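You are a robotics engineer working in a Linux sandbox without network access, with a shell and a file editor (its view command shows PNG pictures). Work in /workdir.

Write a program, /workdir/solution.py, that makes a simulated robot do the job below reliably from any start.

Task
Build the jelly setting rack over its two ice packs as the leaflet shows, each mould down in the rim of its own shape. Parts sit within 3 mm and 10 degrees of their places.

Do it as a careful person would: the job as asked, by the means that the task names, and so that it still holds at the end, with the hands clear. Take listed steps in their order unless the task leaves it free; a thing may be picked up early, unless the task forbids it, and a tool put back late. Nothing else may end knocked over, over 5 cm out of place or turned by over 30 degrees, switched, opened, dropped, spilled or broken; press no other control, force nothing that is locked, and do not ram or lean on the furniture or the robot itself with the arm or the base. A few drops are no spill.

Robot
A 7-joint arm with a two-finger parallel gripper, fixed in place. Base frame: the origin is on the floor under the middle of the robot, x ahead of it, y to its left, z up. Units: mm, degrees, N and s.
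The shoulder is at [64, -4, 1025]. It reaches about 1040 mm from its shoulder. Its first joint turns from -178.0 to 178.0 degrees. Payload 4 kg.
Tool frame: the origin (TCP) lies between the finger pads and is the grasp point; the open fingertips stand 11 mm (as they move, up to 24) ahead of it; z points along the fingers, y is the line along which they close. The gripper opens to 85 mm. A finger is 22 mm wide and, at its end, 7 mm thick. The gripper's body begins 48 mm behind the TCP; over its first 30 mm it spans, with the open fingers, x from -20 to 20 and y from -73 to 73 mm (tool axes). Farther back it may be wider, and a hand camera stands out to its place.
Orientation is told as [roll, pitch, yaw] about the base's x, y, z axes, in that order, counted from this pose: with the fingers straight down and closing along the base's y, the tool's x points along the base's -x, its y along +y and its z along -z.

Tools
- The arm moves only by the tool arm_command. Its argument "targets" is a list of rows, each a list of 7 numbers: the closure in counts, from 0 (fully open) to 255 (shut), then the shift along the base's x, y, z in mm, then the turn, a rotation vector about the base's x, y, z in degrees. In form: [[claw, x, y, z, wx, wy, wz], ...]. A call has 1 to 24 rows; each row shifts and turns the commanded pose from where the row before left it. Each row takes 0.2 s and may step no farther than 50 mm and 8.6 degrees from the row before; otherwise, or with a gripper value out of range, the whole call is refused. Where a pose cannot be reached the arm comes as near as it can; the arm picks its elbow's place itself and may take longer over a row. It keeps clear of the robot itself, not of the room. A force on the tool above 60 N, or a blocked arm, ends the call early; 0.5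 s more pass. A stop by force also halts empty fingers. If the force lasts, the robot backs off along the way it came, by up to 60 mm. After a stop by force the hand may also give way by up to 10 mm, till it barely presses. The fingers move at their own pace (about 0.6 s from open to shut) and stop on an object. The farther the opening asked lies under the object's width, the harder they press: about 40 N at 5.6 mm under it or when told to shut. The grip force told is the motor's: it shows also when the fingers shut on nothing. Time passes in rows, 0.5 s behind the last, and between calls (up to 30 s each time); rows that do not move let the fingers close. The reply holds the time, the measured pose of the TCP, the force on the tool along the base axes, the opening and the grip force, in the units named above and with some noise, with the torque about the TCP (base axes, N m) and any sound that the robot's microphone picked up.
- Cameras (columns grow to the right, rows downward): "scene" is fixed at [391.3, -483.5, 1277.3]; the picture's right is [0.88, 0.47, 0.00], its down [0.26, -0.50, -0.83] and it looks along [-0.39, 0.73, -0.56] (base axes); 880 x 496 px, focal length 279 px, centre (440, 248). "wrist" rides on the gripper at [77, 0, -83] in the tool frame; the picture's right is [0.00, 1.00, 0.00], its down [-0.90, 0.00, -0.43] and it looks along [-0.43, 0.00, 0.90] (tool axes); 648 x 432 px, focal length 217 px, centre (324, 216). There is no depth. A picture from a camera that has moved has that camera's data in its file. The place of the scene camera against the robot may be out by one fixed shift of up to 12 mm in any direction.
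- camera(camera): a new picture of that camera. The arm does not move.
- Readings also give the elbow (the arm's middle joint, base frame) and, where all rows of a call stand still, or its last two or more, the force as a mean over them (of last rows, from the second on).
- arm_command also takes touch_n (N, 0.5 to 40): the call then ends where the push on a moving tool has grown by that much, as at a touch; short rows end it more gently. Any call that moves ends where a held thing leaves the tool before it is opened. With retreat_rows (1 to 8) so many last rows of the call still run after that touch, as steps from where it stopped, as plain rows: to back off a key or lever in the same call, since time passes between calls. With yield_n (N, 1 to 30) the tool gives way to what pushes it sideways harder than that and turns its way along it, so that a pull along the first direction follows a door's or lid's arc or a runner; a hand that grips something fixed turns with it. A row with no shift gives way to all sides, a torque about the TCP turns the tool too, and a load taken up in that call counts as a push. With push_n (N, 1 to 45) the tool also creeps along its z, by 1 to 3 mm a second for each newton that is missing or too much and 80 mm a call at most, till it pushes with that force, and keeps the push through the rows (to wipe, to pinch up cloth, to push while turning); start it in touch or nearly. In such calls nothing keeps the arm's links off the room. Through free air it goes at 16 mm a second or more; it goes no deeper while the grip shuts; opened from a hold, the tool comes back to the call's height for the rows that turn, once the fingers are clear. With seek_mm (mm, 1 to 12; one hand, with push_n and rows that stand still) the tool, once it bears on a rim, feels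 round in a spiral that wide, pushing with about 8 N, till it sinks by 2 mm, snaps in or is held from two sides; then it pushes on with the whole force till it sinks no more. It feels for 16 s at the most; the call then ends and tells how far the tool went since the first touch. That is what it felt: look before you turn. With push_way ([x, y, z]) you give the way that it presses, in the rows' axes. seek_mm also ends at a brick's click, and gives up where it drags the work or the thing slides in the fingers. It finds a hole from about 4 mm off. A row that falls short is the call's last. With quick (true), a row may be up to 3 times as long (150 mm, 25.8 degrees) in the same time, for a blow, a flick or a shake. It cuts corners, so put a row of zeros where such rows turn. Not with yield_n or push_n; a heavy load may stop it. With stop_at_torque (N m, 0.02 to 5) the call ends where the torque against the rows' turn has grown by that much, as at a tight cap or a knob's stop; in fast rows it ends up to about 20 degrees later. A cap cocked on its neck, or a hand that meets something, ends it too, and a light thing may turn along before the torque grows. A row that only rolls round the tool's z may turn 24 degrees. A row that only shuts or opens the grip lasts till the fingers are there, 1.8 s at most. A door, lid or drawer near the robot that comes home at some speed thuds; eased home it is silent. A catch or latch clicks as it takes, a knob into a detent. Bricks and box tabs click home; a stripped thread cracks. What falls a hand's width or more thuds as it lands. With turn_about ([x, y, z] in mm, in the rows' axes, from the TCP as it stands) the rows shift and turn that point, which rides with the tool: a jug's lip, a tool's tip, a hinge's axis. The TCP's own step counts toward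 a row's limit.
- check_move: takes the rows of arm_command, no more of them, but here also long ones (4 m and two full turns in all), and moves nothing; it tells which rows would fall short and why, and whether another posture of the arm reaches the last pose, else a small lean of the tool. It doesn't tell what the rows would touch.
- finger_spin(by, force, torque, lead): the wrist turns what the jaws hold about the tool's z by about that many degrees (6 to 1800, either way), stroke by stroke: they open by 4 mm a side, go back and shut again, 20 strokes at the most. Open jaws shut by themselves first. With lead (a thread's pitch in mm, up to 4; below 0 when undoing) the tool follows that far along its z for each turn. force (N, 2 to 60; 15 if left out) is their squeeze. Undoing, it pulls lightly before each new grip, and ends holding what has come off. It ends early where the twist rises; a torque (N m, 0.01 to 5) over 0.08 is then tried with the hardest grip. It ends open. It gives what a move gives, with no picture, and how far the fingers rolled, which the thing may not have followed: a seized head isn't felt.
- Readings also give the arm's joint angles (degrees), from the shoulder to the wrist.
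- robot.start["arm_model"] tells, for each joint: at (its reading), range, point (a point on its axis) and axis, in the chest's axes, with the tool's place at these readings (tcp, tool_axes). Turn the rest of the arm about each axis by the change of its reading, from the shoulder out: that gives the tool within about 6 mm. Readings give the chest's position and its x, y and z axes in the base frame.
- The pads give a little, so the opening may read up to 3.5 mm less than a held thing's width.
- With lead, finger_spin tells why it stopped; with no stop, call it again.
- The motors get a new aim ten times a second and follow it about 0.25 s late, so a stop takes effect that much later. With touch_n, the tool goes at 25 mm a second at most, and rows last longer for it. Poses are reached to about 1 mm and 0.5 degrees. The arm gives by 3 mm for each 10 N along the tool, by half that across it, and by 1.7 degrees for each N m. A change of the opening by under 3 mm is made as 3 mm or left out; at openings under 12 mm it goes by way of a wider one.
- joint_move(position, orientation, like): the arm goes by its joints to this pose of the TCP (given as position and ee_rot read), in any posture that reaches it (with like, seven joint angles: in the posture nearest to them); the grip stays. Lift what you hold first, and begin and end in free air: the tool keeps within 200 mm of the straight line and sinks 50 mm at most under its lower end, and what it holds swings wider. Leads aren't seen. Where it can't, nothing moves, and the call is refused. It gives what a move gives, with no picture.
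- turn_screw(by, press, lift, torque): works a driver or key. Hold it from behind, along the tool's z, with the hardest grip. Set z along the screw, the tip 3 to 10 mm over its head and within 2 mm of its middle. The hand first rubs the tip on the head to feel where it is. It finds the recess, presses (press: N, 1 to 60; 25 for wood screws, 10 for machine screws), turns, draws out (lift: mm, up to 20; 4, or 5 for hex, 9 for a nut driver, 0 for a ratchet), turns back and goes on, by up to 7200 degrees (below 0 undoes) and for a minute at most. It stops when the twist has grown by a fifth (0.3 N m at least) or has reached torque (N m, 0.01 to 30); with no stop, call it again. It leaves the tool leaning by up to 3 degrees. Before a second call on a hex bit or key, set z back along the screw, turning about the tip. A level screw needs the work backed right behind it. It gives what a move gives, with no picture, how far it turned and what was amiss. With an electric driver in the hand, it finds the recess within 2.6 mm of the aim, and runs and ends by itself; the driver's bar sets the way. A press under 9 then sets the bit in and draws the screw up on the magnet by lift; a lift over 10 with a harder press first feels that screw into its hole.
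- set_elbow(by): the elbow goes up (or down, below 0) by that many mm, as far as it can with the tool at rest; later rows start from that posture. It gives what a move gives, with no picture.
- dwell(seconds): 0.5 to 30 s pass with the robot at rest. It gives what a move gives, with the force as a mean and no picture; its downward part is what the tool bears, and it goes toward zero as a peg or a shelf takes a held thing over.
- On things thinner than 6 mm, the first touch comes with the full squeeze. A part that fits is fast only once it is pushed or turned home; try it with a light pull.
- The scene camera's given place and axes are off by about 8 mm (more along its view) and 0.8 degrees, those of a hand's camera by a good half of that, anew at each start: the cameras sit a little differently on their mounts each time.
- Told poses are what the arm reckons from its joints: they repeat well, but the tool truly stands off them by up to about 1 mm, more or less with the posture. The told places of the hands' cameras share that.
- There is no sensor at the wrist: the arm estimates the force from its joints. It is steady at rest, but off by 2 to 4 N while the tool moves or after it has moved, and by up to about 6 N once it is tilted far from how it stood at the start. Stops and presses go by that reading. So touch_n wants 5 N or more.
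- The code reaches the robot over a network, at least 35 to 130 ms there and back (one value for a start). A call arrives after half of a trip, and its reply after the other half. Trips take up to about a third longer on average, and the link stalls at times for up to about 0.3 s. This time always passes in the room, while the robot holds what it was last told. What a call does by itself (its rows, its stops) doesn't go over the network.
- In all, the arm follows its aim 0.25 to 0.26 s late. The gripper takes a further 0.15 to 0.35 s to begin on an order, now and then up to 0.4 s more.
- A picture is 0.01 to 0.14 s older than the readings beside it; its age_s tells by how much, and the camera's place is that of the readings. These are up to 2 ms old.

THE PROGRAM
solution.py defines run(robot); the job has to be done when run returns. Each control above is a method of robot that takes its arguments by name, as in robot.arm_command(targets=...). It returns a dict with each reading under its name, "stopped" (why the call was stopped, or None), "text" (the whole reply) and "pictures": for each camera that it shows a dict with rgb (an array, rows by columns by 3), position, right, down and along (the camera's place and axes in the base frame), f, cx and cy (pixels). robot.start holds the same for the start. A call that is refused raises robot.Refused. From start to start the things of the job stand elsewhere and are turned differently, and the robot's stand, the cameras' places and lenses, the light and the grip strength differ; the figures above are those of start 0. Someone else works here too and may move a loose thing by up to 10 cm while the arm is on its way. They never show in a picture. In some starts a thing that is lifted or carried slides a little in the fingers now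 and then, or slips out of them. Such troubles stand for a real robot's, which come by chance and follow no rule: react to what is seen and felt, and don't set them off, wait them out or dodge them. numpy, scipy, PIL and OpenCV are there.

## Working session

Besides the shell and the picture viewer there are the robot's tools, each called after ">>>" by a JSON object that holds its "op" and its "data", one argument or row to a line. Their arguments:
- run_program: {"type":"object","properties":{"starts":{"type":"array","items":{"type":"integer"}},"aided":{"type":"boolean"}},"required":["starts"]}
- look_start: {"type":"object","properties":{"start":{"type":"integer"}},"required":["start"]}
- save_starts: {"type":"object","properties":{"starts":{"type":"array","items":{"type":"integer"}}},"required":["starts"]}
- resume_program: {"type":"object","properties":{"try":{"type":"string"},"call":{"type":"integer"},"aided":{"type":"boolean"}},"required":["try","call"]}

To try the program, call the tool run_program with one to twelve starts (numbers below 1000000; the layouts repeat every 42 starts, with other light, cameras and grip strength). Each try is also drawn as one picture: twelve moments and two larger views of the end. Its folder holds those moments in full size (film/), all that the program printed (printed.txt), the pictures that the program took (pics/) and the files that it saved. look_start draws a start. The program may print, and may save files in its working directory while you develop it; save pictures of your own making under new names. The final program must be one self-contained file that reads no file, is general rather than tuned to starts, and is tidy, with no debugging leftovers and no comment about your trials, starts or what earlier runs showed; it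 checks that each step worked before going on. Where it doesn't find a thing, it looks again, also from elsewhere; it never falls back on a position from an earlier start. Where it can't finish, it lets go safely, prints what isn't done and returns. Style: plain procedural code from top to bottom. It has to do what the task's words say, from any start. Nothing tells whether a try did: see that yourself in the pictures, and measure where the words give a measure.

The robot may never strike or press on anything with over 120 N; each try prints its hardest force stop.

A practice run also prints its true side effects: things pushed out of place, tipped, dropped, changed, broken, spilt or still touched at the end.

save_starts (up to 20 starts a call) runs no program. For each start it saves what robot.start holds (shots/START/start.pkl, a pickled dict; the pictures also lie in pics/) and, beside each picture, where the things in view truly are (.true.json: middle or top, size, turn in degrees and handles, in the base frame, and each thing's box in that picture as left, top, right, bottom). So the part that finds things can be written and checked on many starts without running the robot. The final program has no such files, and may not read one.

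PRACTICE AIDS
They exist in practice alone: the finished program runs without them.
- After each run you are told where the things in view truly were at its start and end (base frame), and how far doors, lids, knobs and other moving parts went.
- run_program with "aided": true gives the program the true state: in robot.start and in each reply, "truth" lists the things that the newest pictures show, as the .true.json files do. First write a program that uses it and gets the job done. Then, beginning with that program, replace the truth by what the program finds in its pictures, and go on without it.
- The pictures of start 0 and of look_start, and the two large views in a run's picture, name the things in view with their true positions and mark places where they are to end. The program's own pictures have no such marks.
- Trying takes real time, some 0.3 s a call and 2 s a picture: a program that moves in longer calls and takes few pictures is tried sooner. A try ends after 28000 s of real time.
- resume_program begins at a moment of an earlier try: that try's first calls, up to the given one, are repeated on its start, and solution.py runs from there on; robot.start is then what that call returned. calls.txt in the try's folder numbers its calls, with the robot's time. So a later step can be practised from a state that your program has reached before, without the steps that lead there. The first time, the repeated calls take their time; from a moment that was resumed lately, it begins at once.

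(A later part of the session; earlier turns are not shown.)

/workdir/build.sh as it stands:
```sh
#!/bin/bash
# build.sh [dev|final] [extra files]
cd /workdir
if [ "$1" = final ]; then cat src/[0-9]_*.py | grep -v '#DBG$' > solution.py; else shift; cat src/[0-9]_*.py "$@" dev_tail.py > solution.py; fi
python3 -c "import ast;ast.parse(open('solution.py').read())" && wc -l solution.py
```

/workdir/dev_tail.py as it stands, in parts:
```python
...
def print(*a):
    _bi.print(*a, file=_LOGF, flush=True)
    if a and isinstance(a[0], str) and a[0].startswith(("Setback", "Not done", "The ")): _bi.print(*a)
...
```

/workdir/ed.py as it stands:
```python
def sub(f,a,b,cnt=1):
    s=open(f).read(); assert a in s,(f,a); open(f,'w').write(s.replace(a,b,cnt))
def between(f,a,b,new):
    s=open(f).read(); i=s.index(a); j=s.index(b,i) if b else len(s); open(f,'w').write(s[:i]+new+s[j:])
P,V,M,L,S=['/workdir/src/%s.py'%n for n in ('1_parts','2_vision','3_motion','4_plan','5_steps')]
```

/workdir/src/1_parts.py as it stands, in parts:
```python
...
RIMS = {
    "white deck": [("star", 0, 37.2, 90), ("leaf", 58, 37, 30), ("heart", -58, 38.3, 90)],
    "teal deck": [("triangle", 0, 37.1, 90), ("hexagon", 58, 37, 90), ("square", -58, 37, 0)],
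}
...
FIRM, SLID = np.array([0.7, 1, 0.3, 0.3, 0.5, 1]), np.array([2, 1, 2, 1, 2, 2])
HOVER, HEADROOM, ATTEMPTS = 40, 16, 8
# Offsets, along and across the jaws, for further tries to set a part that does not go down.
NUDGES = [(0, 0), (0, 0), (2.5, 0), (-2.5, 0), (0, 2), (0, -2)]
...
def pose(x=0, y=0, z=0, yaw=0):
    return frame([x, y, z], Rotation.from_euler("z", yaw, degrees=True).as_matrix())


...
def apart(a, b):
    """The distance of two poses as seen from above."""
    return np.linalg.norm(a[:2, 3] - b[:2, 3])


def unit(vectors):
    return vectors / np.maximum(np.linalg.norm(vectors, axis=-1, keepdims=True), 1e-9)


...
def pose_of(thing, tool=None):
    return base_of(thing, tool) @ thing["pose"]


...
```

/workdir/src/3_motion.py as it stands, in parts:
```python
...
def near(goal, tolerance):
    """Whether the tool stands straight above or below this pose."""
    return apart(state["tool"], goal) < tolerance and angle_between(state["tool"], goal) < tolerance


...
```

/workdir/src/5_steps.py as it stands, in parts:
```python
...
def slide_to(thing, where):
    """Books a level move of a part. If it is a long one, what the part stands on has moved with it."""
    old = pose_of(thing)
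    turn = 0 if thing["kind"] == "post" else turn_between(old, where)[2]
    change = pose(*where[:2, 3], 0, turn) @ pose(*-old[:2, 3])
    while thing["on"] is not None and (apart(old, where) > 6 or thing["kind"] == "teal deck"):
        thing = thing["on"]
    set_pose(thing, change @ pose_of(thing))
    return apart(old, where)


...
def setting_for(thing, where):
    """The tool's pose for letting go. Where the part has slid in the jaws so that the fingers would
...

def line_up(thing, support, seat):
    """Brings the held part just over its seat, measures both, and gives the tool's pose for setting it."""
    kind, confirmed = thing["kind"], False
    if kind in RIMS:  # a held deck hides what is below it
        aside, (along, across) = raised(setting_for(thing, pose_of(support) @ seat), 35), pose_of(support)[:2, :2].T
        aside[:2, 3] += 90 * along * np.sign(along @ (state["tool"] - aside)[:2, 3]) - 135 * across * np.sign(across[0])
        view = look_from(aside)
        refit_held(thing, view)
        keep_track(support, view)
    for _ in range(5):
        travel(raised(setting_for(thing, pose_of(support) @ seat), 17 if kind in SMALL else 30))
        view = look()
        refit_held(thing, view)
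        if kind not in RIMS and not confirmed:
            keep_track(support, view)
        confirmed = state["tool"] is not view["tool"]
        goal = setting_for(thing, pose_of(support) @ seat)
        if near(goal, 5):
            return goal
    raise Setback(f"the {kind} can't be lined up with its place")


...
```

```bash
cd /workdir; python3 - <<'E'
from ed import *
sub(S,'''(apart(old, where) > 6 or thing["kind"] == "teal deck"):''','''(apart(old, where) > 6 or thing["kind"] in RIMS):''')
sub(S,'''    """Books a level move of a part. If it is a long one, what the part stands on has moved with it."""''',
      '''    """Books a level move of a part. If it is a long one, or a deck's, what is below has moved with it."""''')
sub(S,'''def line_up(thing, support, seat):
''','''def aim_for(support, seat):
    """A seat's pose, shifted within its play so that the offsets of the parts below it do not add up."""
    place, ideal = pose_of(support) @ seat, seat
    while support["on"] is not None:
        support, ideal = support["on"], support["seat"] @ ideal
    pull = (pose_of(support) @ ideal - place)[:2, 3] / 2
    return pose(*unit(pull) * min(np.linalg.norm(pull), PLAY)) @ place


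def line_up(thing, support, seat):
''')
sub(S,'''        goal = setting_for(thing, pose_of(support) @ seat)
        if near(goal, 5):''','''        goal = setting_for(thing, aim_for(support, seat))
        print("    AIM", (aim_for(support, seat) - pose_of(support) @ seat)[:2, 3].round(2))  #DBG
        if near(goal, 5):''')
sub(P,'''HOVER, HEADROOM, ATTEMPTS = 40, 16, 8
''','''HOVER, HEADROOM, PLAY, ATTEMPTS = 40, 16, 0.6, 8
''')
E
./build.sh dev
```

```text
1474 solution.py
```

>>> {"op": "run_program", "data": {
  "starts": [170,180,174,134,182,177,185,186],
  "aided": true
}}

```text
start 170: the program ran to its end; ended at 700 s after 476 calls; force stops 0; side effects: none; picture: runs/028_start170/film.png
truly, at the start (base frame, mm): ice pan middle [694.0, 302.0, 759.0], turned 90.0 degrees; flat ice pack middle [468.0, 419.0, 753.0], turned -86.0 degrees; flat ice pack middle [473.0, 343.0, 753.0], turned -86.0 degrees; mould deck middle [496.0, 652.0, 761.0], turned -92.0 degrees; deep heart mould middle [579.0, 78.0, 755.0], turned -92.0 degrees; deep heart mould middle [504.0, 80.0, 755.0], turned -92.0 degrees; deep star mould middle [501.0, -70.0, 755.0], turned -92.0 degrees; deep star mould middle [655.0, 76.0, 755.0], turned -92.0 degrees; deep leaf mould middle [649.0, -74.0, 755.0], turned -92.0 degrees; deep leaf mould middle [574.0, -72.0, 755.0], turned -92.0 degrees; mould deck middle [652.0, 647.0, 761.0], turned -92.0 degrees; deep square mould middle [726.0, -1.0, 755.0], turned -92.0 degrees; deep square mould middle [651.0, 1.0, 755.0], turned -92.0 degrees; deep triangle mould middle [506.0, 5.0, 755.0], turned -92.0 degrees; deep triangle mould middle [732.0, 74.0, 755.0], turned -92.0 degrees; deep hexagon mould middle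 [576.0, 3.0, 755.0], turned -92.0 degrees
truly, at the end (base frame, mm): ice pan middle [694.0, 302.0, 759.0], turned 90.0 degrees; mould deck middle [694.0, 302.0, 786.0], turned -89.0 degrees; deep heart mould middle [657.0, 244.0, 783.0], turned 91.0 degrees; deep star mould middle [659.0, 302.0, 783.0], turned -53.0 degrees; deep leaf mould middle [656.0, 359.0, 783.0], turned -89.0 degrees; mould deck middle [693.0, 302.0, 846.0], turned -90.0 degrees; deep square mould middle [657.0, 244.0, 843.0], turned -90.0 degrees; deep square mould middle [731.0, 361.0, 843.0], turned -89.0 degrees; deep triangle mould middle [658.0, 305.0, 843.0], turned -31.0 degrees; deep triangle mould middle [735.0, 302.0, 843.0], turned -89.0 degrees; deep hexagon mould middle [731.0, 244.0, 843.0], turned -90.0 degrees; deep hexagon mould middle [657.0, 360.0, 843.0], turned -89.0 degrees; rack leg middle [749.0, 205.0, 803.0], turned -86.0 degrees; rack leg middle [637.0, 400.0, 803.0], turned -86.0 degrees; rack leg middle [748.0, 400.0, 803.0], turned -117.0 degrees; rack leg middle [640.0, 204.0, 803.0], turned -86.0 degrees
The rack is built.

start 180: the program ran to its end; ended at 698 s after 469 calls; force stops 0; side effects: none; picture: runs/028_start180/film.png
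truly, at the start (base frame, mm): ice pan middle [597.0, 325.0, 759.0], turned -91.0 degrees; flat ice pack middle [413.0, 419.0, 753.0], turned -88.0 degrees; flat ice pack middle [416.0, 343.0, 753.0], turned -88.0 degrees; mould deck middle [491.0, 671.0, 761.0], turned -91.0 degrees; deep heart mould middle [528.0, 88.0, 755.0], turned -93.0 degrees; deep heart mould middle [453.0, 92.0, 755.0], turned -93.0 degrees; deep star mould middle [446.0, -58.0, 755.0], turned -93.0 degrees; deep star mould middle [603.0, 84.0, 755.0], turned -93.0 degrees; deep leaf mould middle [594.0, -66.0, 755.0], turned -93.0 degrees; deep leaf mould middle [519.0, -62.0, 755.0], turned -93.0 degrees; mould deck middle [647.0, 668.0, 761.0], turned -91.0 degrees; deep square mould middle [673.0, 6.0, 755.0], turned -93.0 degrees; deep square mould middle [598.0, 9.0, 755.0], turned -93.0 degrees; deep triangle mould middle [452.0, 17.0, 755.0], turned -93.0 degrees; deep triangle mould middle [681.0, 80.0, 755.0], turned -93.0 degrees; deep hexagon mould middle [523.0, 13.0, 755.0], turned -93.0 degrees
truly, at the end (base frame, mm): ice pan middle [597.0, 325.0, 759.0], turned -91.0 degrees; mould deck middle [598.0, 326.0, 786.0], turned -91.0 degrees; deep heart mould middle [560.0, 269.0, 783.0], turned 90.0 degrees; deep star mould middle [563.0, 328.0, 783.0], turned -54.0 degrees; deep leaf mould middle [562.0, 385.0, 783.0], turned -90.0 degrees; mould deck middle [598.0, 327.0, 846.0], turned -91.0 degrees; deep square mould middle [561.0, 269.0, 843.0], turned -91.0 degrees; deep square mould middle [637.0, 385.0, 843.0], turned -91.0 degrees; deep triangle mould middle [564.0, 331.0, 843.0], turned -32.0 degrees; deep triangle mould middle [640.0, 327.0, 843.0], turned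 -92.0 degrees; deep hexagon mould middle [635.0, 269.0, 843.0], turned -91.0 degrees; deep hexagon mould middle [562.0, 385.0, 843.0], turned -91.0 degrees; rack leg middle [652.0, 228.0, 803.0], turned -89.0 degrees; rack leg middle [542.0, 229.0, 803.0], turned -88.0 degrees; rack leg middle [654.0, 423.0, 803.0], turned -88.0 degrees; rack leg middle [545.0, 425.0, 803.0], turned -88.0 degrees
The rack is built.

start 174: the program ran to its end; ended at 688 s after 470 calls; force stops 0; side effects: none; picture: runs/028_start174/film.png
truly, at the start (base frame, mm): ice pan middle [632.0, 273.0, 759.0], turned -84.0 degrees; flat ice pack middle [454.0, 364.0, 753.0], turned -93.0 degrees; flat ice pack middle [449.0, 288.0, 753.0], turned -93.0 degrees; mould deck middle [441.0, 605.0, 761.0], turned -91.0 degrees; deep heart mould middle [527.0, 40.0, 755.0], turned -93.0 degrees; deep heart mould middle [452.0, 44.0, 755.0], turned -93.0 degrees; deep star mould middle [445.0, -106.0, 755.0], turned -93.0 degrees; deep star mould middle [602.0, 36.0, 755.0], turned -93.0 degrees; deep leaf mould middle [593.0, -114.0, 755.0], turned -93.0 degrees; deep leaf mould middle [518.0, -110.0, 755.0], turned -93.0 degrees; mould deck middle [597.0, 603.0, 761.0], turned -91.0 degrees; deep square mould middle [672.0, -42.0, 755.0], turned -93.0 degrees; deep square mould middle [597.0, -39.0, 755.0], turned -93.0 degrees; deep triangle mould middle [451.0, -31.0, 755.0], turned -93.0 degrees; deep triangle mould middle [680.0, 32.0, 755.0], turned -93.0 degrees; deep hexagon mould middle [522.0, -35.0, 755.0], turned -93.0 degrees
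truly, at the end (base frame, mm): ice pan middle [632.0, 273.0, 759.0], turned -84.0 degrees; mould deck middle [632.0, 273.0, 786.0], turned -84.0 degrees; deep heart mould middle [601.0, 212.0, 783.0], turned 96.0 degrees; deep star mould middle [597.0, 270.0, 783.0], turned -48.0 degrees; deep leaf mould middle [590.0, 327.0, 783.0], turned -85.0 degrees; deep leaf mould middle [675.0, 219.0, 783.0], turned -84.0 degrees; mould deck middle [632.0, 274.0, 846.0], turned -84.0 degrees; deep square mould middle [664.0, 334.0, 843.0], turned -84.0 degrees; deep square mould middle [602.0, 212.0, 843.0], turned -84.0 degrees; deep triangle mould middle [597.0, 274.0, 843.0], turned -24.0 degrees; deep triangle mould middle [674.0, 277.0, 843.0], turned -83.0 degrees; deep hexagon mould middle [675.0, 219.0, 843.0], turned -84.0 degrees; deep hexagon mould middle [589.0, 328.0, 843.0], turned -84.0 degrees; rack leg middle [697.0, 181.0, 803.0], turned -88.0 degrees; rack leg middle [568.0, 365.0, 803.0], turned -88.0 degrees; rack leg middle [677.0, 377.0, 803.0], turned -88.0 degrees
The rack is built.

start 134: the program ran to its end; ended at 704 s after 483 calls; force stops 0; side effects: none; picture: runs/028_start134/film.png
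truly, at the start (base frame, mm): ice pan middle [712.0, 272.0, 759.0], turned -79.0 degrees; flat ice pack middle [516.0, 369.0, 753.0], turned -85.0 degrees; flat ice pack middle [522.0, 294.0, 753.0], turned -85.0 degrees; mould deck middle [587.0, 612.0, 761.0], turned -93.0 degrees; deep heart mould middle [623.0, 13.0, 755.0], turned -86.0 degrees; deep heart mould middle [548.0, 8.0, 755.0], turned -86.0 degrees; deep star mould middle [559.0, -142.0, 755.0], turned -86.0 degrees; deep star mould middle [699.0, 18.0, 755.0], turned -86.0 degrees; deep leaf mould middle [707.0, -132.0, 755.0], turned -86.0 degrees; deep leaf mould middle [632.0, -137.0, 755.0], turned -86.0 degrees; mould deck middle [743.0, 604.0, 761.0], turned -93.0 degrees; deep square mould middle [777.0, -52.0, 755.0], turned -86.0 degrees; deep square mould middle [702.0, -57.0, 755.0], turned -86.0 degrees; deep triangle mould middle [557.0, -66.0, 755.0], turned -86.0 degrees; deep triangle mould middle [776.0, 24.0, 755.0], turned -86.0 degrees; deep hexagon mould middle [627.0, -62.0, 755.0], turned -86.0 degrees
truly, at the end (base frame, mm): ice pan middle [712.0, 272.0, 759.0], turned -79.0 degrees; mould deck middle [712.0, 272.0, 786.0], turned -78.0 degrees; deep heart mould middle [687.0, 207.0, 783.0], turned 102.0 degrees; deep star mould middle [677.0, 264.0, 783.0], turned -115.0 degrees; deep leaf mould middle [664.0, 321.0, 783.0], turned -79.0 degrees; mould deck middle [712.0, 271.0, 846.0], turned -79.0 degrees; deep square mould middle [687.0, 207.0, 843.0], turned -79.0 degrees; deep square mould middle [737.0, 335.0, 843.0], turned -79.0 degrees; deep triangle mould middle [677.0, 268.0, 843.0], turned -19.0 degrees; deep triangle mould middle [752.0, 279.0, 843.0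], turned -80.0 degrees; deep hexagon mould middle [759.0, 221.0, 843.0], turned -79.0 degrees; deep hexagon mould middle [664.0, 320.0, 843.0], turned -78.0 degrees; rack leg middle [785.0, 186.0, 803.0], turned -104.0 degrees; rack leg middle [678.0, 164.0, 803.0], turned -74.0 degrees; rack leg middle [747.0, 378.0, 803.0], turned -105.0 degrees; rack leg middle [639.0, 357.0, 803.0], turned -74.0 degrees
The rack is built.

start 182: the program ran to its end; ended at 683 s after 463 calls; force stops 0; side effects: none; picture: runs/028_start182/film.png
truly, at the start (base frame, mm): ice pan middle [622.0, 235.0, 759.0], turned -109.0 degrees; flat ice pack middle [423.0, 310.0, 753.0], turned -89.0 degrees; flat ice pack middle [425.0, 234.0, 753.0], turned -89.0 degrees; mould deck middle [488.0, 565.0, 761.0], turned -90.0 degrees; deep heart mould middle [528.0, -17.0, 755.0], turned -94.0 degrees; deep heart mould middle [453.0, -12.0, 755.0], turned -94.0 degrees; deep star mould middle [443.0, -162.0, 755.0], turned -94.0 degrees; deep star mould middle [603.0, -23.0, 755.0], turned -94.0 degrees; deep leaf mould middle [591.0, -172.0, 755.0], turned -94.0 degrees; deep leaf mould middle [516.0, -167.0, 755.0], turned -94.0 degrees; mould deck middle [644.0, 565.0, 761.0], turned -90.0 degrees; deep square mould middle [671.0, -102.0, 755.0], turned -94.0 degrees; deep square mould middle [596.0, -97.0, 755.0], turned -94.0 degrees; deep triangle mould middle [451.0, -87.0, 755.0], turned -94.0 degrees; deep triangle mould middle [680.0, -28.0, 755.0], turned -94.0 degrees; deep hexagon mould middle [521.0, -92.0, 755.0], turned -94.0 degrees
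truly, at the end (base frame, mm): ice pan middle [622.0, 235.0, 759.0], turned -109.0 degrees; mould deck middle [623.0, 235.0, 786.0], turned -109.0 degrees; deep heart mould middle [569.0, 192.0, 783.0], turned 71.0 degrees; deep star mould middle [590.0, 247.0, 783.0], turned -73.0 degrees; deep leaf mould middle [606.0, 301.0, 783.0], turned -109.0 degrees; mould deck middle [623.0, 235.0, 846.0], turned -109.0 degrees; deep square mould middle [570.0, 192.0, 843.0], turned -109.0 degrees; deep square mould middle [678.0, 278.0, 843.0], turned -109.0 degrees; deep triangle mould middle [593.0, 250.0, 843.0], turned -50.0 degrees; deep triangle mould middle [663.0, 222.0, 843.0], turned -109.0 degrees; deep hexagon mould middle [640.0, 169.0, 843.0], turned -109.0 degrees; deep hexagon mould middle [608.0, 302.0, 843.0], turned -109.0 degrees; rack leg middle [643.0, 125.0, 803.0], turned -107.0 degrees; rack leg middle [603.0, 346.0, 803.0], turned -78.0 degrees; rack leg middle [540.0, 160.0, 803.0], turned -77.0 degrees; rack leg middle [707.0, 310.0, 803.0], turned -78.0 degrees
The rack is built.

start 177: the program ran to its end; ended at 715 s after 477 calls; force stops 0; side effects: none; picture: runs/028_start177/film.png
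truly, at the start (base frame, mm): ice pan middle [730.0, 272.0, 759.0], turned -89.0 degrees; flat ice pack middle [553.0, 361.0, 753.0], turned -96.0 degrees; flat ice pack middle [545.0, 286.0, 753.0], turned -96.0 degrees; mould deck middle [568.0, 583.0, 761.0], turned -92.0 degrees; deep heart mould middle [620.0, 32.0, 755.0], turned -88.0 degrees; deep heart mould middle [545.0, 29.0, 755.0], turned -88.0 degrees; deep star mould middle [551.0, -121.0, 755.0], turned -88.0 degrees; deep star mould middle [695.0, 34.0, 755.0], turned -88.0 degrees; deep leaf mould middle [699.0, -116.0, 755.0], turned -88.0 degrees; deep leaf mould middle [624.0, -118.0, 755.0], turned -88.0 degrees; mould deck middle [724.0, 576.0, 761.0], turned -92.0 degrees; deep square mould middle [771.0, -38.0, 755.0], turned -88.0 degrees; deep square mould middle [696.0, -41.0, 755.0], turned -88.0 degrees; deep triangle mould middle [551.0, -46.0, 755.0], turned -88.0 degrees; deep triangle mould middle [773.0, 37.0, 755.0], turned -88.0 degrees; deep hexagon mould middle [621.0, -43.0, 755.0], turned -88.0 degrees
truly, at the end (base frame, mm): ice pan middle [730.0, 272.0, 759.0], turned -89.0 degrees; mould deck middle [731.0, 272.0, 786.0], turned -89.0 degrees; deep heart mould middle [695.0, 212.0, 783.0], turned 91.0 degrees; deep star mould middle [695.0, 272.0, 783.0], turned -52.0 degrees; deep leaf mould middle [693.0, 329.0, 783.0], turned -89.0 degrees; mould deck middle [731.0, 271.0, 846.0], turned -89.0 degrees; deep square mould middle [767.0, 329.0, 843.0], turned -89.0 degrees; deep square mould middle [695.0, 213.0, 843.0], turned -89.0 degrees; deep triangle mould middle [697.0, 275.0, 843.0], turned -30.0 degrees; deep triangle mould middle [773.0, 272.0, 843.0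], turned -89.0 degrees; deep hexagon mould middle [770.0, 214.0, 843.0], turned -89.0 degrees; deep hexagon mould middle [693.0, 329.0, 843.0], turned -89.0 degrees; rack leg middle [788.0, 175.0, 803.0], turned -94.0 degrees; rack leg middle [674.0, 369.0, 803.0], turned -94.0 degrees; rack leg middle [784.0, 371.0, 803.0], turned -95.0 degrees; rack leg middle [679.0, 172.0, 803.0], turned -94.0 degrees
The rack is built.

start 185: the program ran to its end; ended at 687 s after 475 calls; force stops 0; side effects: none; picture: runs/028_start185/film.png
truly, at the start (base frame, mm): ice pan middle [564.0, 342.0, 759.0], turned -90.0 degrees; flat ice pack middle [379.0, 412.0, 753.0], turned -89.0 degrees; flat ice pack middle [380.0, 336.0, 753.0], turned -89.0 degrees; mould deck middle [399.0, 644.0, 761.0], turned -94.0 degrees; deep heart mould middle [491.0, 83.0, 755.0], turned -90.0 degrees; deep heart mould middle [416.0, 83.0, 755.0], turned -90.0 degrees; deep star mould middle [416.0, -67.0, 755.0], turned -90.0 degrees; deep star mould middle [566.0, 83.0, 755.0], turned -90.0 degrees; deep leaf mould middle [564.0, -67.0, 755.0], turned -90.0 degrees; deep leaf mould middle [489.0, -67.0, 755.0], turned -90.0 degrees; mould deck middle [554.0, 634.0, 761.0], turned -94.0 degrees; deep square mould middle [639.0, 8.0, 755.0], turned -90.0 degrees; deep square mould middle [564.0, 8.0, 755.0], turned -90.0 degrees; deep triangle mould middle [418.0, 8.0, 755.0], turned -90.0 degrees; deep triangle mould middle [644.0, 83.0, 755.0], turned -90.0 degrees; deep hexagon mould middle [489.0, 8.0, 755.0], turned -90.0 degrees
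truly, at the end (base frame, mm): ice pan middle [564.0, 342.0, 759.0], turned -90.0 degrees; mould deck middle [564.0, 342.0, 786.0], turned -90.0 degrees; deep heart mould middle [527.0, 285.0, 783.0], turned 89.0 degrees; deep star mould middle [528.0, 343.0, 783.0], turned -54.0 degrees; deep leaf mould middle [528.0, 401.0, 783.0], turned -91.0 degrees; deep leaf mould middle [601.0, 283.0, 783.0], turned -90.0 degrees; mould deck middle [565.0, 342.0, 846.0], turned -90.0 degrees; deep square mould middle [603.0, 400.0, 843.0], turned -91.0 degrees; deep square mould middle [528.0, 284.0, 843.0], turned -91.0 degrees; deep triangle mould middle [530.0, 347.0, 843.0], turned -31.0 degrees; deep triangle mould middle [606.0, 342.0, 843.0], turned -90.0 degrees; deep hexagon mould middle [601.0, 284.0, 843.0], turned -90.0 degrees; deep hexagon mould middle [528.0, 401.0, 843.0], turned -30.0 degrees; rack leg middle [509.0, 245.0, 803.0], turned -90.0 degrees; rack leg middle [510.0, 440.0, 803.0], turned -90.0 degrees; rack leg middle [618.0, 244.0, 803.0], turned -90.0 degrees
The rack is built.

start 186: the program ran to its end; ended at 700 s after 457 calls; force stops 0; side effects: none; picture: runs/028_start186/film.png
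truly, at the start (base frame, mm): ice pan middle [749.0, 204.0, 759.0], turned -99.0 degrees; flat ice pack middle [559.0, 318.0, 753.0], turned -95.0 degrees; flat ice pack middle [552.0, 242.0, 753.0], turned -95.0 degrees; mould deck middle [541.0, 524.0, 761.0], turned -91.0 degrees; deep heart mould middle [633.0, -30.0, 755.0], turned -87.0 degrees; deep heart mould middle [558.0, -34.0, 755.0], turned -87.0 degrees; deep star mould middle [565.0, -184.0, 755.0], turned -87.0 degrees; deep star mould middle [708.0, -27.0, 755.0], turned -87.0 degrees; deep leaf mould middle [713.0, -177.0, 755.0], turned -87.0 degrees; deep leaf mould middle [638.0, -180.0, 755.0], turned -87.0 degrees; mould deck middle [697.0, 521.0, 761.0], turned -91.0 degrees; deep square mould middle [784.0, -98.0, 755.0], turned -87.0 degrees; deep square mould middle [710.0, -102.0, 755.0], turned -87.0 degrees; deep triangle mould middle [564.0, -108.0, 755.0], turned -87.0 degrees; deep triangle mould middle [785.0, -23.0, 755.0], turned -87.0 degrees; deep hexagon mould middle [635.0, -105.0, 755.0], turned -87.0 degrees
truly, at the end (base frame, mm): ice pan middle [749.0, 204.0, 759.0], turned -99.0 degrees; mould deck middle [749.0, 203.0, 786.0], turned -99.0 degrees; deep heart mould middle [703.0, 152.0, 783.0], turned 81.0 degrees; deep star mould middle [715.0, 210.0, 783.0], turned -63.0 degrees; deep leaf mould middle [721.0, 267.0, 783.0], turned -99.0 degrees; mould deck middle [749.0, 204.0, 846.0], turned -99.0 degrees; deep square mould middle [704.0, 152.0, 843.0], turned -99.0 degrees; deep square mould middle [794.0, 255.0, 843.0], turned -99.0 degrees; deep triangle mould middle [716.0, 213.0, 843.0], turned -39.0 degrees; deep triangle mould middle [791.0, 197.0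, 843.0], turned -98.0 degrees; deep hexagon mould middle [778.0, 141.0, 843.0], turned -98.0 degrees; deep hexagon mould middle [721.0, 267.0, 843.0], turned -98.0 degrees; rack leg middle [788.0, 98.0, 803.0], turned -104.0 degrees; rack leg middle [710.0, 309.0, 803.0], turned -104.0 degrees; rack leg middle [818.0, 292.0, 803.0], turned -104.0 degrees; rack leg middle [679.0, 115.0, 803.0], turned -104.0 degrees
The rack is built.
```

```bash
cd /workdir && ls && cat build.sh && ./lg.sh 028_start* 2>/dev/null | tail -60; python3 t18.py 2>/dev/null | tail -20
```

```text
build.sh
cal0.py
cal6.pkl
cal_all.pkl
cfg.py
chk_017_start54.pkl
chk_024_start144.pkl
cyc.py
dev_tail.py
e1.py
ed.py
geo.py
held.pkl
inject.py
inject2.py
inject3.py
inject4.py
lg.sh
lib0.py
m0.py
m1.py
m2.py
m3.py
mkheld.py
mont.py
o1.txt
off.py
outl.pkl
pics
runs
shapes.pkl
shots
show.py
slides.py
solution.py
src
src_v2
src_v3
src_v4
src_v5
src_v6
src_v7
start0
stock.pkl
stock_0.pkl
stock_1.pkl
stock_10.pkl
stock_12.pkl
stock_14.pkl
stock_16.pkl
stock_18.pkl
stock_2.pkl
stock_3.pkl
stock_5.pkl
stock_7.pkl
stock_9.pkl
t1.py
t10.py
t11.py
t12.py
t13.py
t14.py
t15.py
t16.py
t17.py
t18.py
t19.py
t2.py
t20.py
t3.py
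t4.py
t5.py
t6.py
t7.py
t8.py
t9.py
theld.py
tops.pkl
view
x_survey.py
#!/bin/bash
# build.sh [dev|final] [extra files]
cd /workdir
if [ "$1" = final ]; then cat src/[0-9]_*.py | grep -v '#DBG$' > solution.py; else shift; cat src/[0-9]_*.py "$@" dev_tail.py > solution.py; fi
python3 -c "import ast;ast.parse(open('solution.py').read())" && wc -l solution.py
== 028_start*
  AIM [0. 0.]
  AIM [0. 0.]
  AIM [0. 0.]
  CHECK white deck [ 1.8 -1.5 0.3] turn 0.0 tilt 0.2 q 0.72 19
  AIM [-0.5 -0.34]
  AIM [-0.5 -0.33]
  AIM [-0.5 -0.34]
  AIM [-0.5 -0.33]
  AIM [-0.5 -0.34]
  AIM [-0.5 -0.33]
  AIM [-0.49 -0.34]
  AIM [-0.5 -0.34]
  AIM [-0.5 -0.34]
  AIM [-0.5 -0.33]
  AIM [-0.5 -0.34]
  AIM [-0.56 0.22]
  AIM [-0.54 0.04]
  AIM [-0.43 0.25]
  AIM [-0.6 0.01]
  nearby square (703.1 -55.6 742.4 y3.8 t0.0) -> (697.7 -78.0 742.4 y4.0 t0.0) q 0.94
  nearby square (697.7 -78.0 742.4 y4.0 t0.0) -> (688.1 -126.3 742.4 y7.7 t0.0) q 0.94
  AIM [-0.58 0.15]
  AIM [-0.4 0.07]
  The rack is built.
  real seconds 724.0739951133728 cpu 57.116913147 sim None
deep square mould 96 [1.52 2.83 3.39 3.75]
deep hexagon mould 48 [1.36 2.53 3.   3.02]
deep leaf mould 96 [1.05 2.1  2.66 2.89]
rack leg 0 
mould deck 114 [1.   2.   2.24 2.24]
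[(np.float64(3.8), '025_start170'), (np.float64(3.4), '028_start180'), (np.float64(3.4), '027_start180'), (np.float64(3.3), '025_start174'), (np.float64(3.3), '023_start134'), (np.float64(3.2), '027_start182'), (np.float64(3.0), '025_start176'), (np.float64(3.0), '023_start137'), (np.float64(2.9), '027_start177'), (np.float64(2.9), '025_start144'), (np.float64(2.7), '025_start173'), (np.float64(2.6), '027_start183')] 67
```

```bash
cd /workdir && cat t18.py && cat lg.sh && ls runs | tail -12
```

```text
import pickle,glob,re,numpy as np
np.set_printoptions(precision=2,suppress=True,linewidth=200)
N={'deep square mould':(-58,37),'deep hexagon mould':(58,37),'deep leaf mould':(58,37),'rack leg':None,'mould deck':(0,0)}
allr={k:[] for k in N}; worst=[]
for d in sorted(glob.glob('runs/018*')+glob.glob('runs/02[2-9]*')+glob.glob('runs/019*')+glob.glob('runs/03*')):
    try: m=pickle.load(open(d+'/meta.pkl','rb'))
    except Exception: continue
    T=[(v['truth']['things'] if isinstance(v['truth'],dict) else v['truth']) for v in m['views'] if v['truth']]
    if not T: continue
    pans=[t for tr in T for t in tr if t['name']=='ice pan']
    L=[l for l in open(d+'/log.txt') if 'refit pan' in l]
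    if 'The rack is built' not in open(d+'/log.txt').read(): continue
    yaw=np.median([float(re.findall(r'y(-?\d+\.\d)',l)[1]) for l in L[-4:]]); y=np.radians(yaw); R=np.array([[np.cos(y),-np.sin(y)],[np.sin(y),np.cos(y)]])
    c=np.array(pans[-1]['centre'][:2]); w=0
    for t in T[-1]:
        if t['name'] in N and t['centre'][2]>780:
            p=R.T@(np.array(t['centre'][:2])-c)
            opts=[(98,55),(-98,55),(98,-55),(-98,-55)] if N[t['name']] is None else [N[t['name']],-np.array(N[t['name']])]
            e=min((p-o for o in np.array(opts)),key=np.linalg.norm); allr[t['name']].append(np.linalg.norm(e)); w=max(w,np.linalg.norm(e))
    worst.append((round(w,1),d[5:]))
for k,v in allr.items(): print(k,len(v),np.percentile(v,[50,90,99,100]) if v else '')
print(sorted(worst)[::-1][:12],len(worst))
#!/bin/bash
# compact log of the unusual lines
for r in "$@"; do echo "== $r"; python3 - runs/$r/log.txt <<'P'
import sys,re,numpy as np
last=''
for l in open(sys.argv[1]):
    l=re.sub(' +',' ',l.rstrip()); n=[float(x) for x in re.findall(r'-?\d+\.\d*',l)]
    s=l.strip()
    if s.startswith('TRUE'): last=s; continue
    if s.startswith('held'):
        t=[float(x) for x in re.findall(r'-?\d+\.\d*',last)][:3] if last and ('post' not in s or 'leg' in last) else [0]
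        if n[13]<.6 or max(map(abs,n[10:13]))>2.5 or max(map(abs,n[7:10]))>5 or 2<np.linalg.norm(np.array(t)-n[7:10])<15 and 'tria' not in s and len(t)>1: print(' ',s,'||',last[5:] if len(t)>1 else '')
        last=''
    elif s.startswith('CHECK'):
        if max(abs(n[0]),abs(n[1]))>1.5 or n[2]>1.8 or abs(n[3])>4 or n[4]>3.5 or n[5]<.55: print(' ',s)
    elif s.startswith('lowered'):
        if n[0]>1.2 or n[0]<-2.2: print(' ',s[:40])
    elif s.startswith('gripped'):
        if n[0]>1.2: print(' ',s)
    elif s.startswith('nearby'):
        if abs(n[0]-n[5])+abs(n[1]-n[6])>4: print(' ',s)
    elif s.startswith('REPLY'):
        if 'changed by as much' not in s or 'sound' in s: print(' ',s[:110],s[s.find('['):] )
    elif not s.startswith(('travel','refit','plan','STEP','found','calibrated')): print(' ',s[:200])
P
done
027_start181
027_start182
027_start183
027_start184
028_start134
028_start170
028_start174
028_start177
028_start180
028_start182
028_start185
028_start186
```

```bash
cd /workdir && ./build.sh final && grep -c DBG solution.py; awk 'length>120' solution.py | wc -l; sed -n 1,330p solution.py
```

```text
1412 solution.py
0
0
"""Builds the jelly setting rack in its ice pan.

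The order is the leaflet's: two ice packs, the white deck, its six moulds, four posts, the teal
deck, its six moulds. Every part is found, followed in the hand and checked in its place by
fitting its edges to pictures of the wrist camera. Lengths are in mm, angles in degrees. A pose is
a 4 x 4 matrix; a part's origin is the middle of its underside.
"""
from colorsys import hsv_to_rgb
from itertools import product

import cv2
import numpy as np
from scipy.interpolate import CubicSpline
from scipy.ndimage import maximum_filter1d
from scipy.optimize import least_squares
from scipy.spatial.transform import Rotation

# ---------------------------------------------------------------- the kit

# The middle line of each mould's lip: its symmetry, and its radii over half of one sector.
LIPS = {
    "heart": (1, [11.9, 12.2, 13.3, 15.2, 16.9, 18.4, 19.6, 20.7, 21.5, 22.0, 22.4, 22.5, 22.3, 21.8, 21.0, 20.1,
                  19.1, 18.1, 17.1, 16.4, 15.8, 15.3, 15.1, 14.9, 15.0, 15.2, 15.7, 16.4, 17.4, 18.2, 18.5]),
    "star": (5, [23.0, 22.7, 21.9, 20.4, 18.9, 17.6, 16.6, 15.9, 15.6]),
    "leaf": (2, [27.3, 26.9, 25.4, 23.7, 22.3, 21.0, 20.0, 19.1, 18.3, 17.6, 17.0, 16.5, 16.1, 15.8, 15.5, 15.3,
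                 15.2, 15.1, 15.1]),
    "square": (4, [17.9, 18.0, 18.2, 18.7, 19.4, 20.3, 21.5, 22.7, 23.1]),
    "triangle": (3, [22.9, 22.6, 21.7, 19.9, 18.4, 17.2, 16.3, 15.5, 15.0, 14.6, 14.3, 14.1, 14.1]),
    "hexagon": (6, [20.8, 20.6, 20.0, 19.4, 19.1, 18.9, 18.8]),
}
# The rims of a deck as (shape, x, y, turn); each has a twin half a turn round the deck's middle.
RIMS = {
    "white deck": [("star", 0, 37.2, 90), ("leaf", 58, 37, 30), ("heart", -58, 38.3, 90)],
    "teal deck": [("triangle", 0, 37.1, 90), ("hexagon", 58, 37, 90), ("square", -58, 37, 0)],
}
SMALL, LARGE = [*LIPS, "post"], [*RIMS, "pan"]
SOCKETS = [(98, 55), (-98, 55), (98, -55), (-98, -55)]
POCKETS = [(42, 0), (-42, 0)]
# Heights of the kit's floors and features.
TRAY_FLOOR, PAN_FLOOR, LEDGE, PLATE, SOCKET, RIM, MOULD, POST, PEG = 3, 5, 28, 3, 10, 8, 24, 50, 8
COUNT = {"pan": 1, "white deck": 1, "teal deck": 1, "pack": 2, **{shape: 2 for shape in LIPS}, "post": 4}
KINDS = [*COUNT, "lying post"]
FOLD = {**{kind: 2 for kind in KINDS}, **{shape: fold for shape, (fold, _) in LIPS.items()}, "post": 12}
HUE = {"heart": 330, "star": 48, "leaf": 130, "square": 212, "triangle": 272, "hexagon": 24,
       "pack": 208, "teal deck": 172}
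GREY = np.array([1, 1, 1]) / 3
TONE = {"pack": np.array([-0.7, 0, 0.7]), "teal deck": np.array([-0.7, 0.7, 0])}
# Over a part's underside: the height of the grip, and the least height of the fingertips.
HOLD = {"pack": (15, 6.5), "post": (40, 24), "lying post": (9, 1.5),
        **{deck: (25, 13) for deck in RIMS}, **{shape: (22, 10.5) for shape in LIPS}}
# The directions in which the jaws may close on a part, each with its drawback.
JAWS = {"pack": {0: 0, 90: 4}, "post": {0: 0}, "lying post": {90: 0}, "white deck": {90: 0}, "teal deck": {90: 0},
        "square": {0: 0}, "hexagon": {30: 0}, "triangle": {0: 0}, "star": {0: 0},
        "heart": {0: 0, 90: 0.6, 135: 0.4, -135: 0.4}, "leaf": {90: 0, 78: 2.5, 102: 2.5, 0: 4}}
# A post's own frame in that of a lying post.
LYING = np.array([[0, 0, 1, -POST / 2], [0, 1, 0, 0], [-1, 0, 0, 9], [0, 0, 0, 1]])

# ---------------------------------------------------------------- the robot

SHOULDER = np.array([60, 0, 1025])
WRIST_TO_TCP, ARM_REACH, ARM_FOLDED = 309.5, 731, 285
CAMERA_IN_TOOL, OPEN = np.array([77, 0, -83]), 85
# The height of a standard counter, which the survey refines, and the part of it that is searched.
COUNTER_GUESS, WORKPLACE = 740, ([320, -330], [850, 800])
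# The places of the camera over the counter for a survey: x, y, heading, lean.
SURVEY = [(480, -150, -70, 8), (640, -110, 0, 25), (470, 80, 75, 12), (630, 170, -35, 20),
          (470, 320, 115, 5), (620, 400, 15, 28), (470, 590, -20, 10), (640, 620, 60, 25)]
# How well the edges of a fitted part show in the pictures, from 0 to 1.
SURE, PLAIN, CONVINCING, FAINT = 0.8, 0.6, 0.45, 0.3
# How far a part may be off, along and about three axes, as it stands or as it hangs in the jaws.
STANDING, LOOSE = np.array([5, 5, 0.3, 0.1, 0.1, 8]), np.array([5, 5, 4, 10, 10, 8])
FIRM, SLID = np.array([0.7, 1, 0.3, 0.3, 0.5, 1]), np.array([2, 1, 2, 1, 2, 2])
HOVER, HEADROOM, PLAY, ATTEMPTS = 40, 16, 0.6, 8
# Offsets, along and across the jaws, for further tries to set a part that does not go down.
NUDGES = [(0, 0), (0, 0), (2.5, 0), (-2.5, 0), (0, 2), (0, -2)]

state = {}


class Setback(Exception):
    """A step did not go as it should and may be tried again; the text tells how."""


class Failure(Exception):
    """The job can't be finished; the text tells why."""


# ---------------------------------------------------------------- poses and outlines

def pose(x=0, y=0, z=0, yaw=0):
    return frame([x, y, z], Rotation.from_euler("z", yaw, degrees=True).as_matrix())


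def frame(position, axes):
    result = np.eye(4)
    result[:3, :3], result[:3, 3] = axes, position
    return result


def tool_pose(position, heading, lean, roll=0):
    """The camera's side faces `heading`; with a positive lean the fingers point that way too."""
    return frame(position, Rotation.from_euler("ZYX", [heading, -lean, 180 + roll], degrees=True).as_matrix())


def tool_angles(tool):
    heading, pitch, roll = Rotation.from_matrix(tool[:3, :3]).as_euler("ZYX", degrees=True)
    return np.array([heading, -pitch, wrap(roll - 180)])


def apply(where, points):
    return np.asarray(points) @ where[:3, :3].T + where[:3, 3]


def raised(where, height):
    return pose(z=height) @ where


def wrap(angle, period=360):
    return (angle + period / 2) % period - period / 2


def yaw_of(where):
    return np.degrees(np.arctan2(where[1, 0], where[0, 0]))


def tilt_of(where):
    return np.degrees(np.arccos(np.clip(where[2, 2], -1, 1)))


def turn_between(a, b):
    """The rotation vector, in the base's axes, that takes pose a to pose b."""
    return Rotation.from_matrix(b[:3, :3] @ a[:3, :3].T).as_rotvec(degrees=True)


def angle_between(a, b):
    return np.linalg.norm(turn_between(a, b))


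def distance(a, b):
    return np.linalg.norm(a[:3, 3] - b[:3, 3])


def apart(a, b):
    """The distance of two poses as seen from above."""
    return np.linalg.norm(a[:2, 3] - b[:2, 3])


def unit(vectors):
    return vectors / np.maximum(np.linalg.norm(vectors, axis=-1, keepdims=True), 1e-9)


def circle(radius, count=24, at=(0, 0)):
    """Outlines are pairs of points and outward normals in the plane."""
    angles = np.arange(count) * 2 * np.pi / count
    normals = np.c_[np.cos(angles), np.sin(angles)]
    return normals * radius + at, normals


def rectangle(half_x, half_y, corner, spacing=4, at=(0, 0)):
    """The four straight sides, without the corners."""
    points, normals = [], []
    for sign in (1, -1):
        for x in np.linspace(corner - half_x, half_x - corner, max(2, int(2 * (half_x - corner) / spacing))):
            points.append([x, sign * half_y])
            normals.append([0, sign])
        for y in np.linspace(corner - half_y, half_y - corner, max(2, int(2 * (half_y - corner) / spacing))):
            points.append([sign * half_x, y])
            normals.append([sign, 0])
    return np.array(points) + at, np.array(normals, float)


def lip(shape, offset, count=60, at=(0, 0), turn=0):
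    fold, radii = LIPS[shape]
    radii = np.r_[radii, radii[-2::-1]]
    radius = CubicSpline(np.linspace(0, 2 * np.pi / fold, len(radii)), radii, bc_type="periodic")
    angles = np.arange(count) * 2 * np.pi / count
    out = np.c_[np.cos(angles), np.sin(angles)]
    normals = unit(out * radius(angles)[:, None] - out[:, ::-1] * [-1, 1] * radius(angles, 1)[:, None])
    spin = pose(yaw=turn)[:2, :2]
    return (out * radius(angles)[:, None] + offset * normals) @ spin.T + at, normals @ spin.T


def rims_of(deck):
    return [(shape, side * x, side * y, turn + 90 - 90 * side) for shape, x, y, turn in RIMS[deck] for side in (1, -1)]


def at_height(points, height):
    return np.c_[points, np.full(len(points), height)]


# ---------------------------------------------------------------- what the parts look like

def edge(outline, height, tone=None, facing=(-2, 2), line=False, tint=(0, 0, 0)):
    """Edge points. Across them `tone` falls outward, or is high on a thin line; with no tone, any
    change of colour counts in which `tint` does not rise. They show within a range of `facing`:
    -1 is toward the camera, 1 away from it."""
    points, normals = outline
    count = len(points)
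    return {"points": at_height(points, height), "normals": at_height(normals, 0),
            "tone": np.tile(np.zeros(3) if tone is None else tone, (count, 1)), "tint": np.tile(tint, (count, 1)),
            "facing": np.tile(facing, (count, 1)), "line": np.full(count, line)}


def tint_of(kind):
    colour = np.array(hsv_to_rgb(HUE[kind] / 360, 1, 1))
    return unit(colour - colour.mean())


def edges_of(kind):
    tone, near, far = TONE.get(kind, GREY), (-2, 0), (0, 2)
    if kind in LIPS:
        parts = [edge(lip(kind, -1), MOULD, -GREY), edge(lip(kind, 1), MOULD, None, (-0.15, 2), tint=tint_of(kind)),
                 edge(lip(kind, -1), 2, None, (-2, -0.15), tint=tint_of(kind))]
    elif kind == "pack":
        parts = [edge(rectangle(25, 37.5, 5, 2.5), 16.7, tone, far), edge(rectangle(25, 37.5, 5, 2.5), 3.7, tone, near)]
        parts += [edge(rectangle(15.7, 2.6, 1.5, 4, (0, y)), 20, -GREY) for y in (-18.7, 0, 18.7)]
    elif kind == "post":
        parts = [edge(circle(9.1, 40), POST, GREY), edge(circle(9, 40), 0, None, (-2, -0.06)),
                 edge(circle(2.2, 10), POST + PEG, GREY), edge(circle(3.8, 16), POST, None, (-2, 0.1))]
    elif kind == "lying post":
        parts = [edge(rectangle(25, 9.2, 1, 2), 9, GREY), edge(rectangle(33, 3.2, 0, 2), 9, GREY)]
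        ends = [(abs(parts[0]["points"][:, 1]) > 4.5), abs(parts[1]["points"][:, 0]) > 26]
        parts = [{key: values[keep] for key, values in part.items()} for part, keep in zip(parts, ends)]
    elif kind == "pan":
        parts = [edge(rectangle(116, 73.5, 20), 38, GREY, line=True), edge(rectangle(114.9, 72.4, 20), 38, -GREY)]
        parts += [edge(rectangle(8.6, 59.8, 2, 3, (x, 0)), LEDGE, GREY) for x in (99, -99)]
    else:
        parts = [edge(rectangle(110, 67.5, 24), PLATE, tone, far), edge(rectangle(110, 67.5, 24), 1, tone, near)]
        parts += [edge(circle(11, 20, at), SOCKET, GREY) for at in SOCKETS]
        parts += [edge(circle(4.5, 14, at), SOCKET - 1, -GREY) for at in SOCKETS]
        parts += [edge(lip(shape, 2.8, 30, (x, y), turn), PLATE + RIM, GREY, line=True)
                  for shape, x, y, turn in rims_of(kind)]
    return {key: np.concatenate([part[key] for part in parts]) for key in parts[0]}


def solids_of(kind):
    """A part as upright prisms: (outline points, underside, top)."""
    if kind in LIPS:
        return [(lip(kind, 1)[0], 0, MOULD)]
    if kind == "pack":
        return [(rectangle(25, 37.5, 0)[0], 0, 20)]
    if kind == "post":
        return [(circle(9)[0], 0, POST), (circle(4, 8)[0], -PEG, POST + PEG)]
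    if kind == "lying post":
        return [(rectangle(25, 9, 0)[0], 0, 16), (rectangle(33, 4, 0)[0], 5, 13)]
    if kind == "pan":
        return [(rectangle(117, 74.5, 0)[0], 0, 38)] + \
               [(rectangle(9, 60, 0, at=(x, 0))[0], 0, LEDGE) for x in (99, -99)]
    return [(rectangle(110, 67.5, 0)[0], 0, PLATE), (rectangle(28, 4, 0, 2)[0], 0, 36)] + \
           [(circle(11, at=at)[0], 0, SOCKET) for at in SOCKETS] + \
           [(lip(shape, 3.5, 40, (x, y), turn)[0], 0, PLATE + RIM) for shape, x, y, turn in rims_of(kind)]


def skin_of(kind):
    """Points on the walls of a part."""
    return np.vstack([at_height(points, z) for points, low, top in solids_of(kind)
                      for z in np.linspace(low, top, int((top - low) / 5) + 2)])


def bulk_of(kind):
    """A part as boxes (low corner, high corner) that hide what is behind them."""
    if kind == "pan":
        return np.array([[[-117, y - 1, 0], [117, y + 1, 38]] for y in (73.5, -73.5)] +
                        [[[x - 1, -74.5, 0], [x + 1, 74.5, 38]] for x in (116, -116)])
    least = 7 if kind in RIMS else 0
    return np.array([[[*outline.min(0), low], [*outline.max(0), max(top, least)]]
                     for outline, low, top in solids_of(kind)[:2]])


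EDGES = {kind: edges_of(kind) for kind in KINDS}
SOLIDS = {kind: solids_of(kind) for kind in KINDS}
SKIN = {kind: skin_of(kind) for kind in KINDS}
BULK = {kind: bulk_of(kind) for kind in KINDS}


def grip_depth(kind):
    """How far the fingers reach down over a part's top."""
    return BULK[kind][:, 1, 2].max() - HOLD[kind][1]


def fingertip(opening):
    """How far the fingertips stand ahead of the TCP."""
    return np.sqrt(57.15 ** 2 - (opening / 2 - 5.3) ** 2) - 32.9


def hand_boxes(opening):
    """The hand as boxes (low corner, high corner) in the tool frame; the camera's comes last."""
    half, tip = opening / 2, fingertip(opening)
    boxes = []
    for low, high in (([-11, half, tip - 16], [11, half + 7.5, tip]),
                      ([-11, half, tip - 38], [11, half + 13, tip - 16]),
                      ([-19, half, -48], [19, half + 26, tip - 38])):
        boxes += [(low, high), ([low[0], -high[1], low[2]], [high[0], -low[1], high[2]])]
    boxes += [([-20, -73, -78], [20, 73, -48]), ([-42, -48, -200], [42, 48, -75]), ([40, -46, -115], [100, 46, -68])]
    return np.array(boxes, float)


# ---------------------------------------------------------------- where the parts are

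def base_of(thing, tool=None):
    """A thing's pose is kept relative to what it is "on": nothing, another thing, or the hand."""
    if thing["on"] == "hand":
        return state["tool"] if tool is None else tool
    return np.eye(4) if thing["on"] is None else pose_of(thing["on"])


def pose_of(thing, tool=None):
    return base_of(thing, tool) @ thing["pose"]


def set_pose(thing, where):
    thing["pose"] = np.linalg.inv(base_of(thing)) @ where


def hand_over(thing, carrier):
    where = pose_of(thing)
    thing["on"] = carrier
    set_pose(thing, where)


def things_of(kind):
    return [thing for thing in state["things"] if thing["kind"] == kind]


def held():
    return next((thing for thing in state["things"] if thing["on"] == "hand"), None)


# ---------------------------------------------------------------- pictures
```

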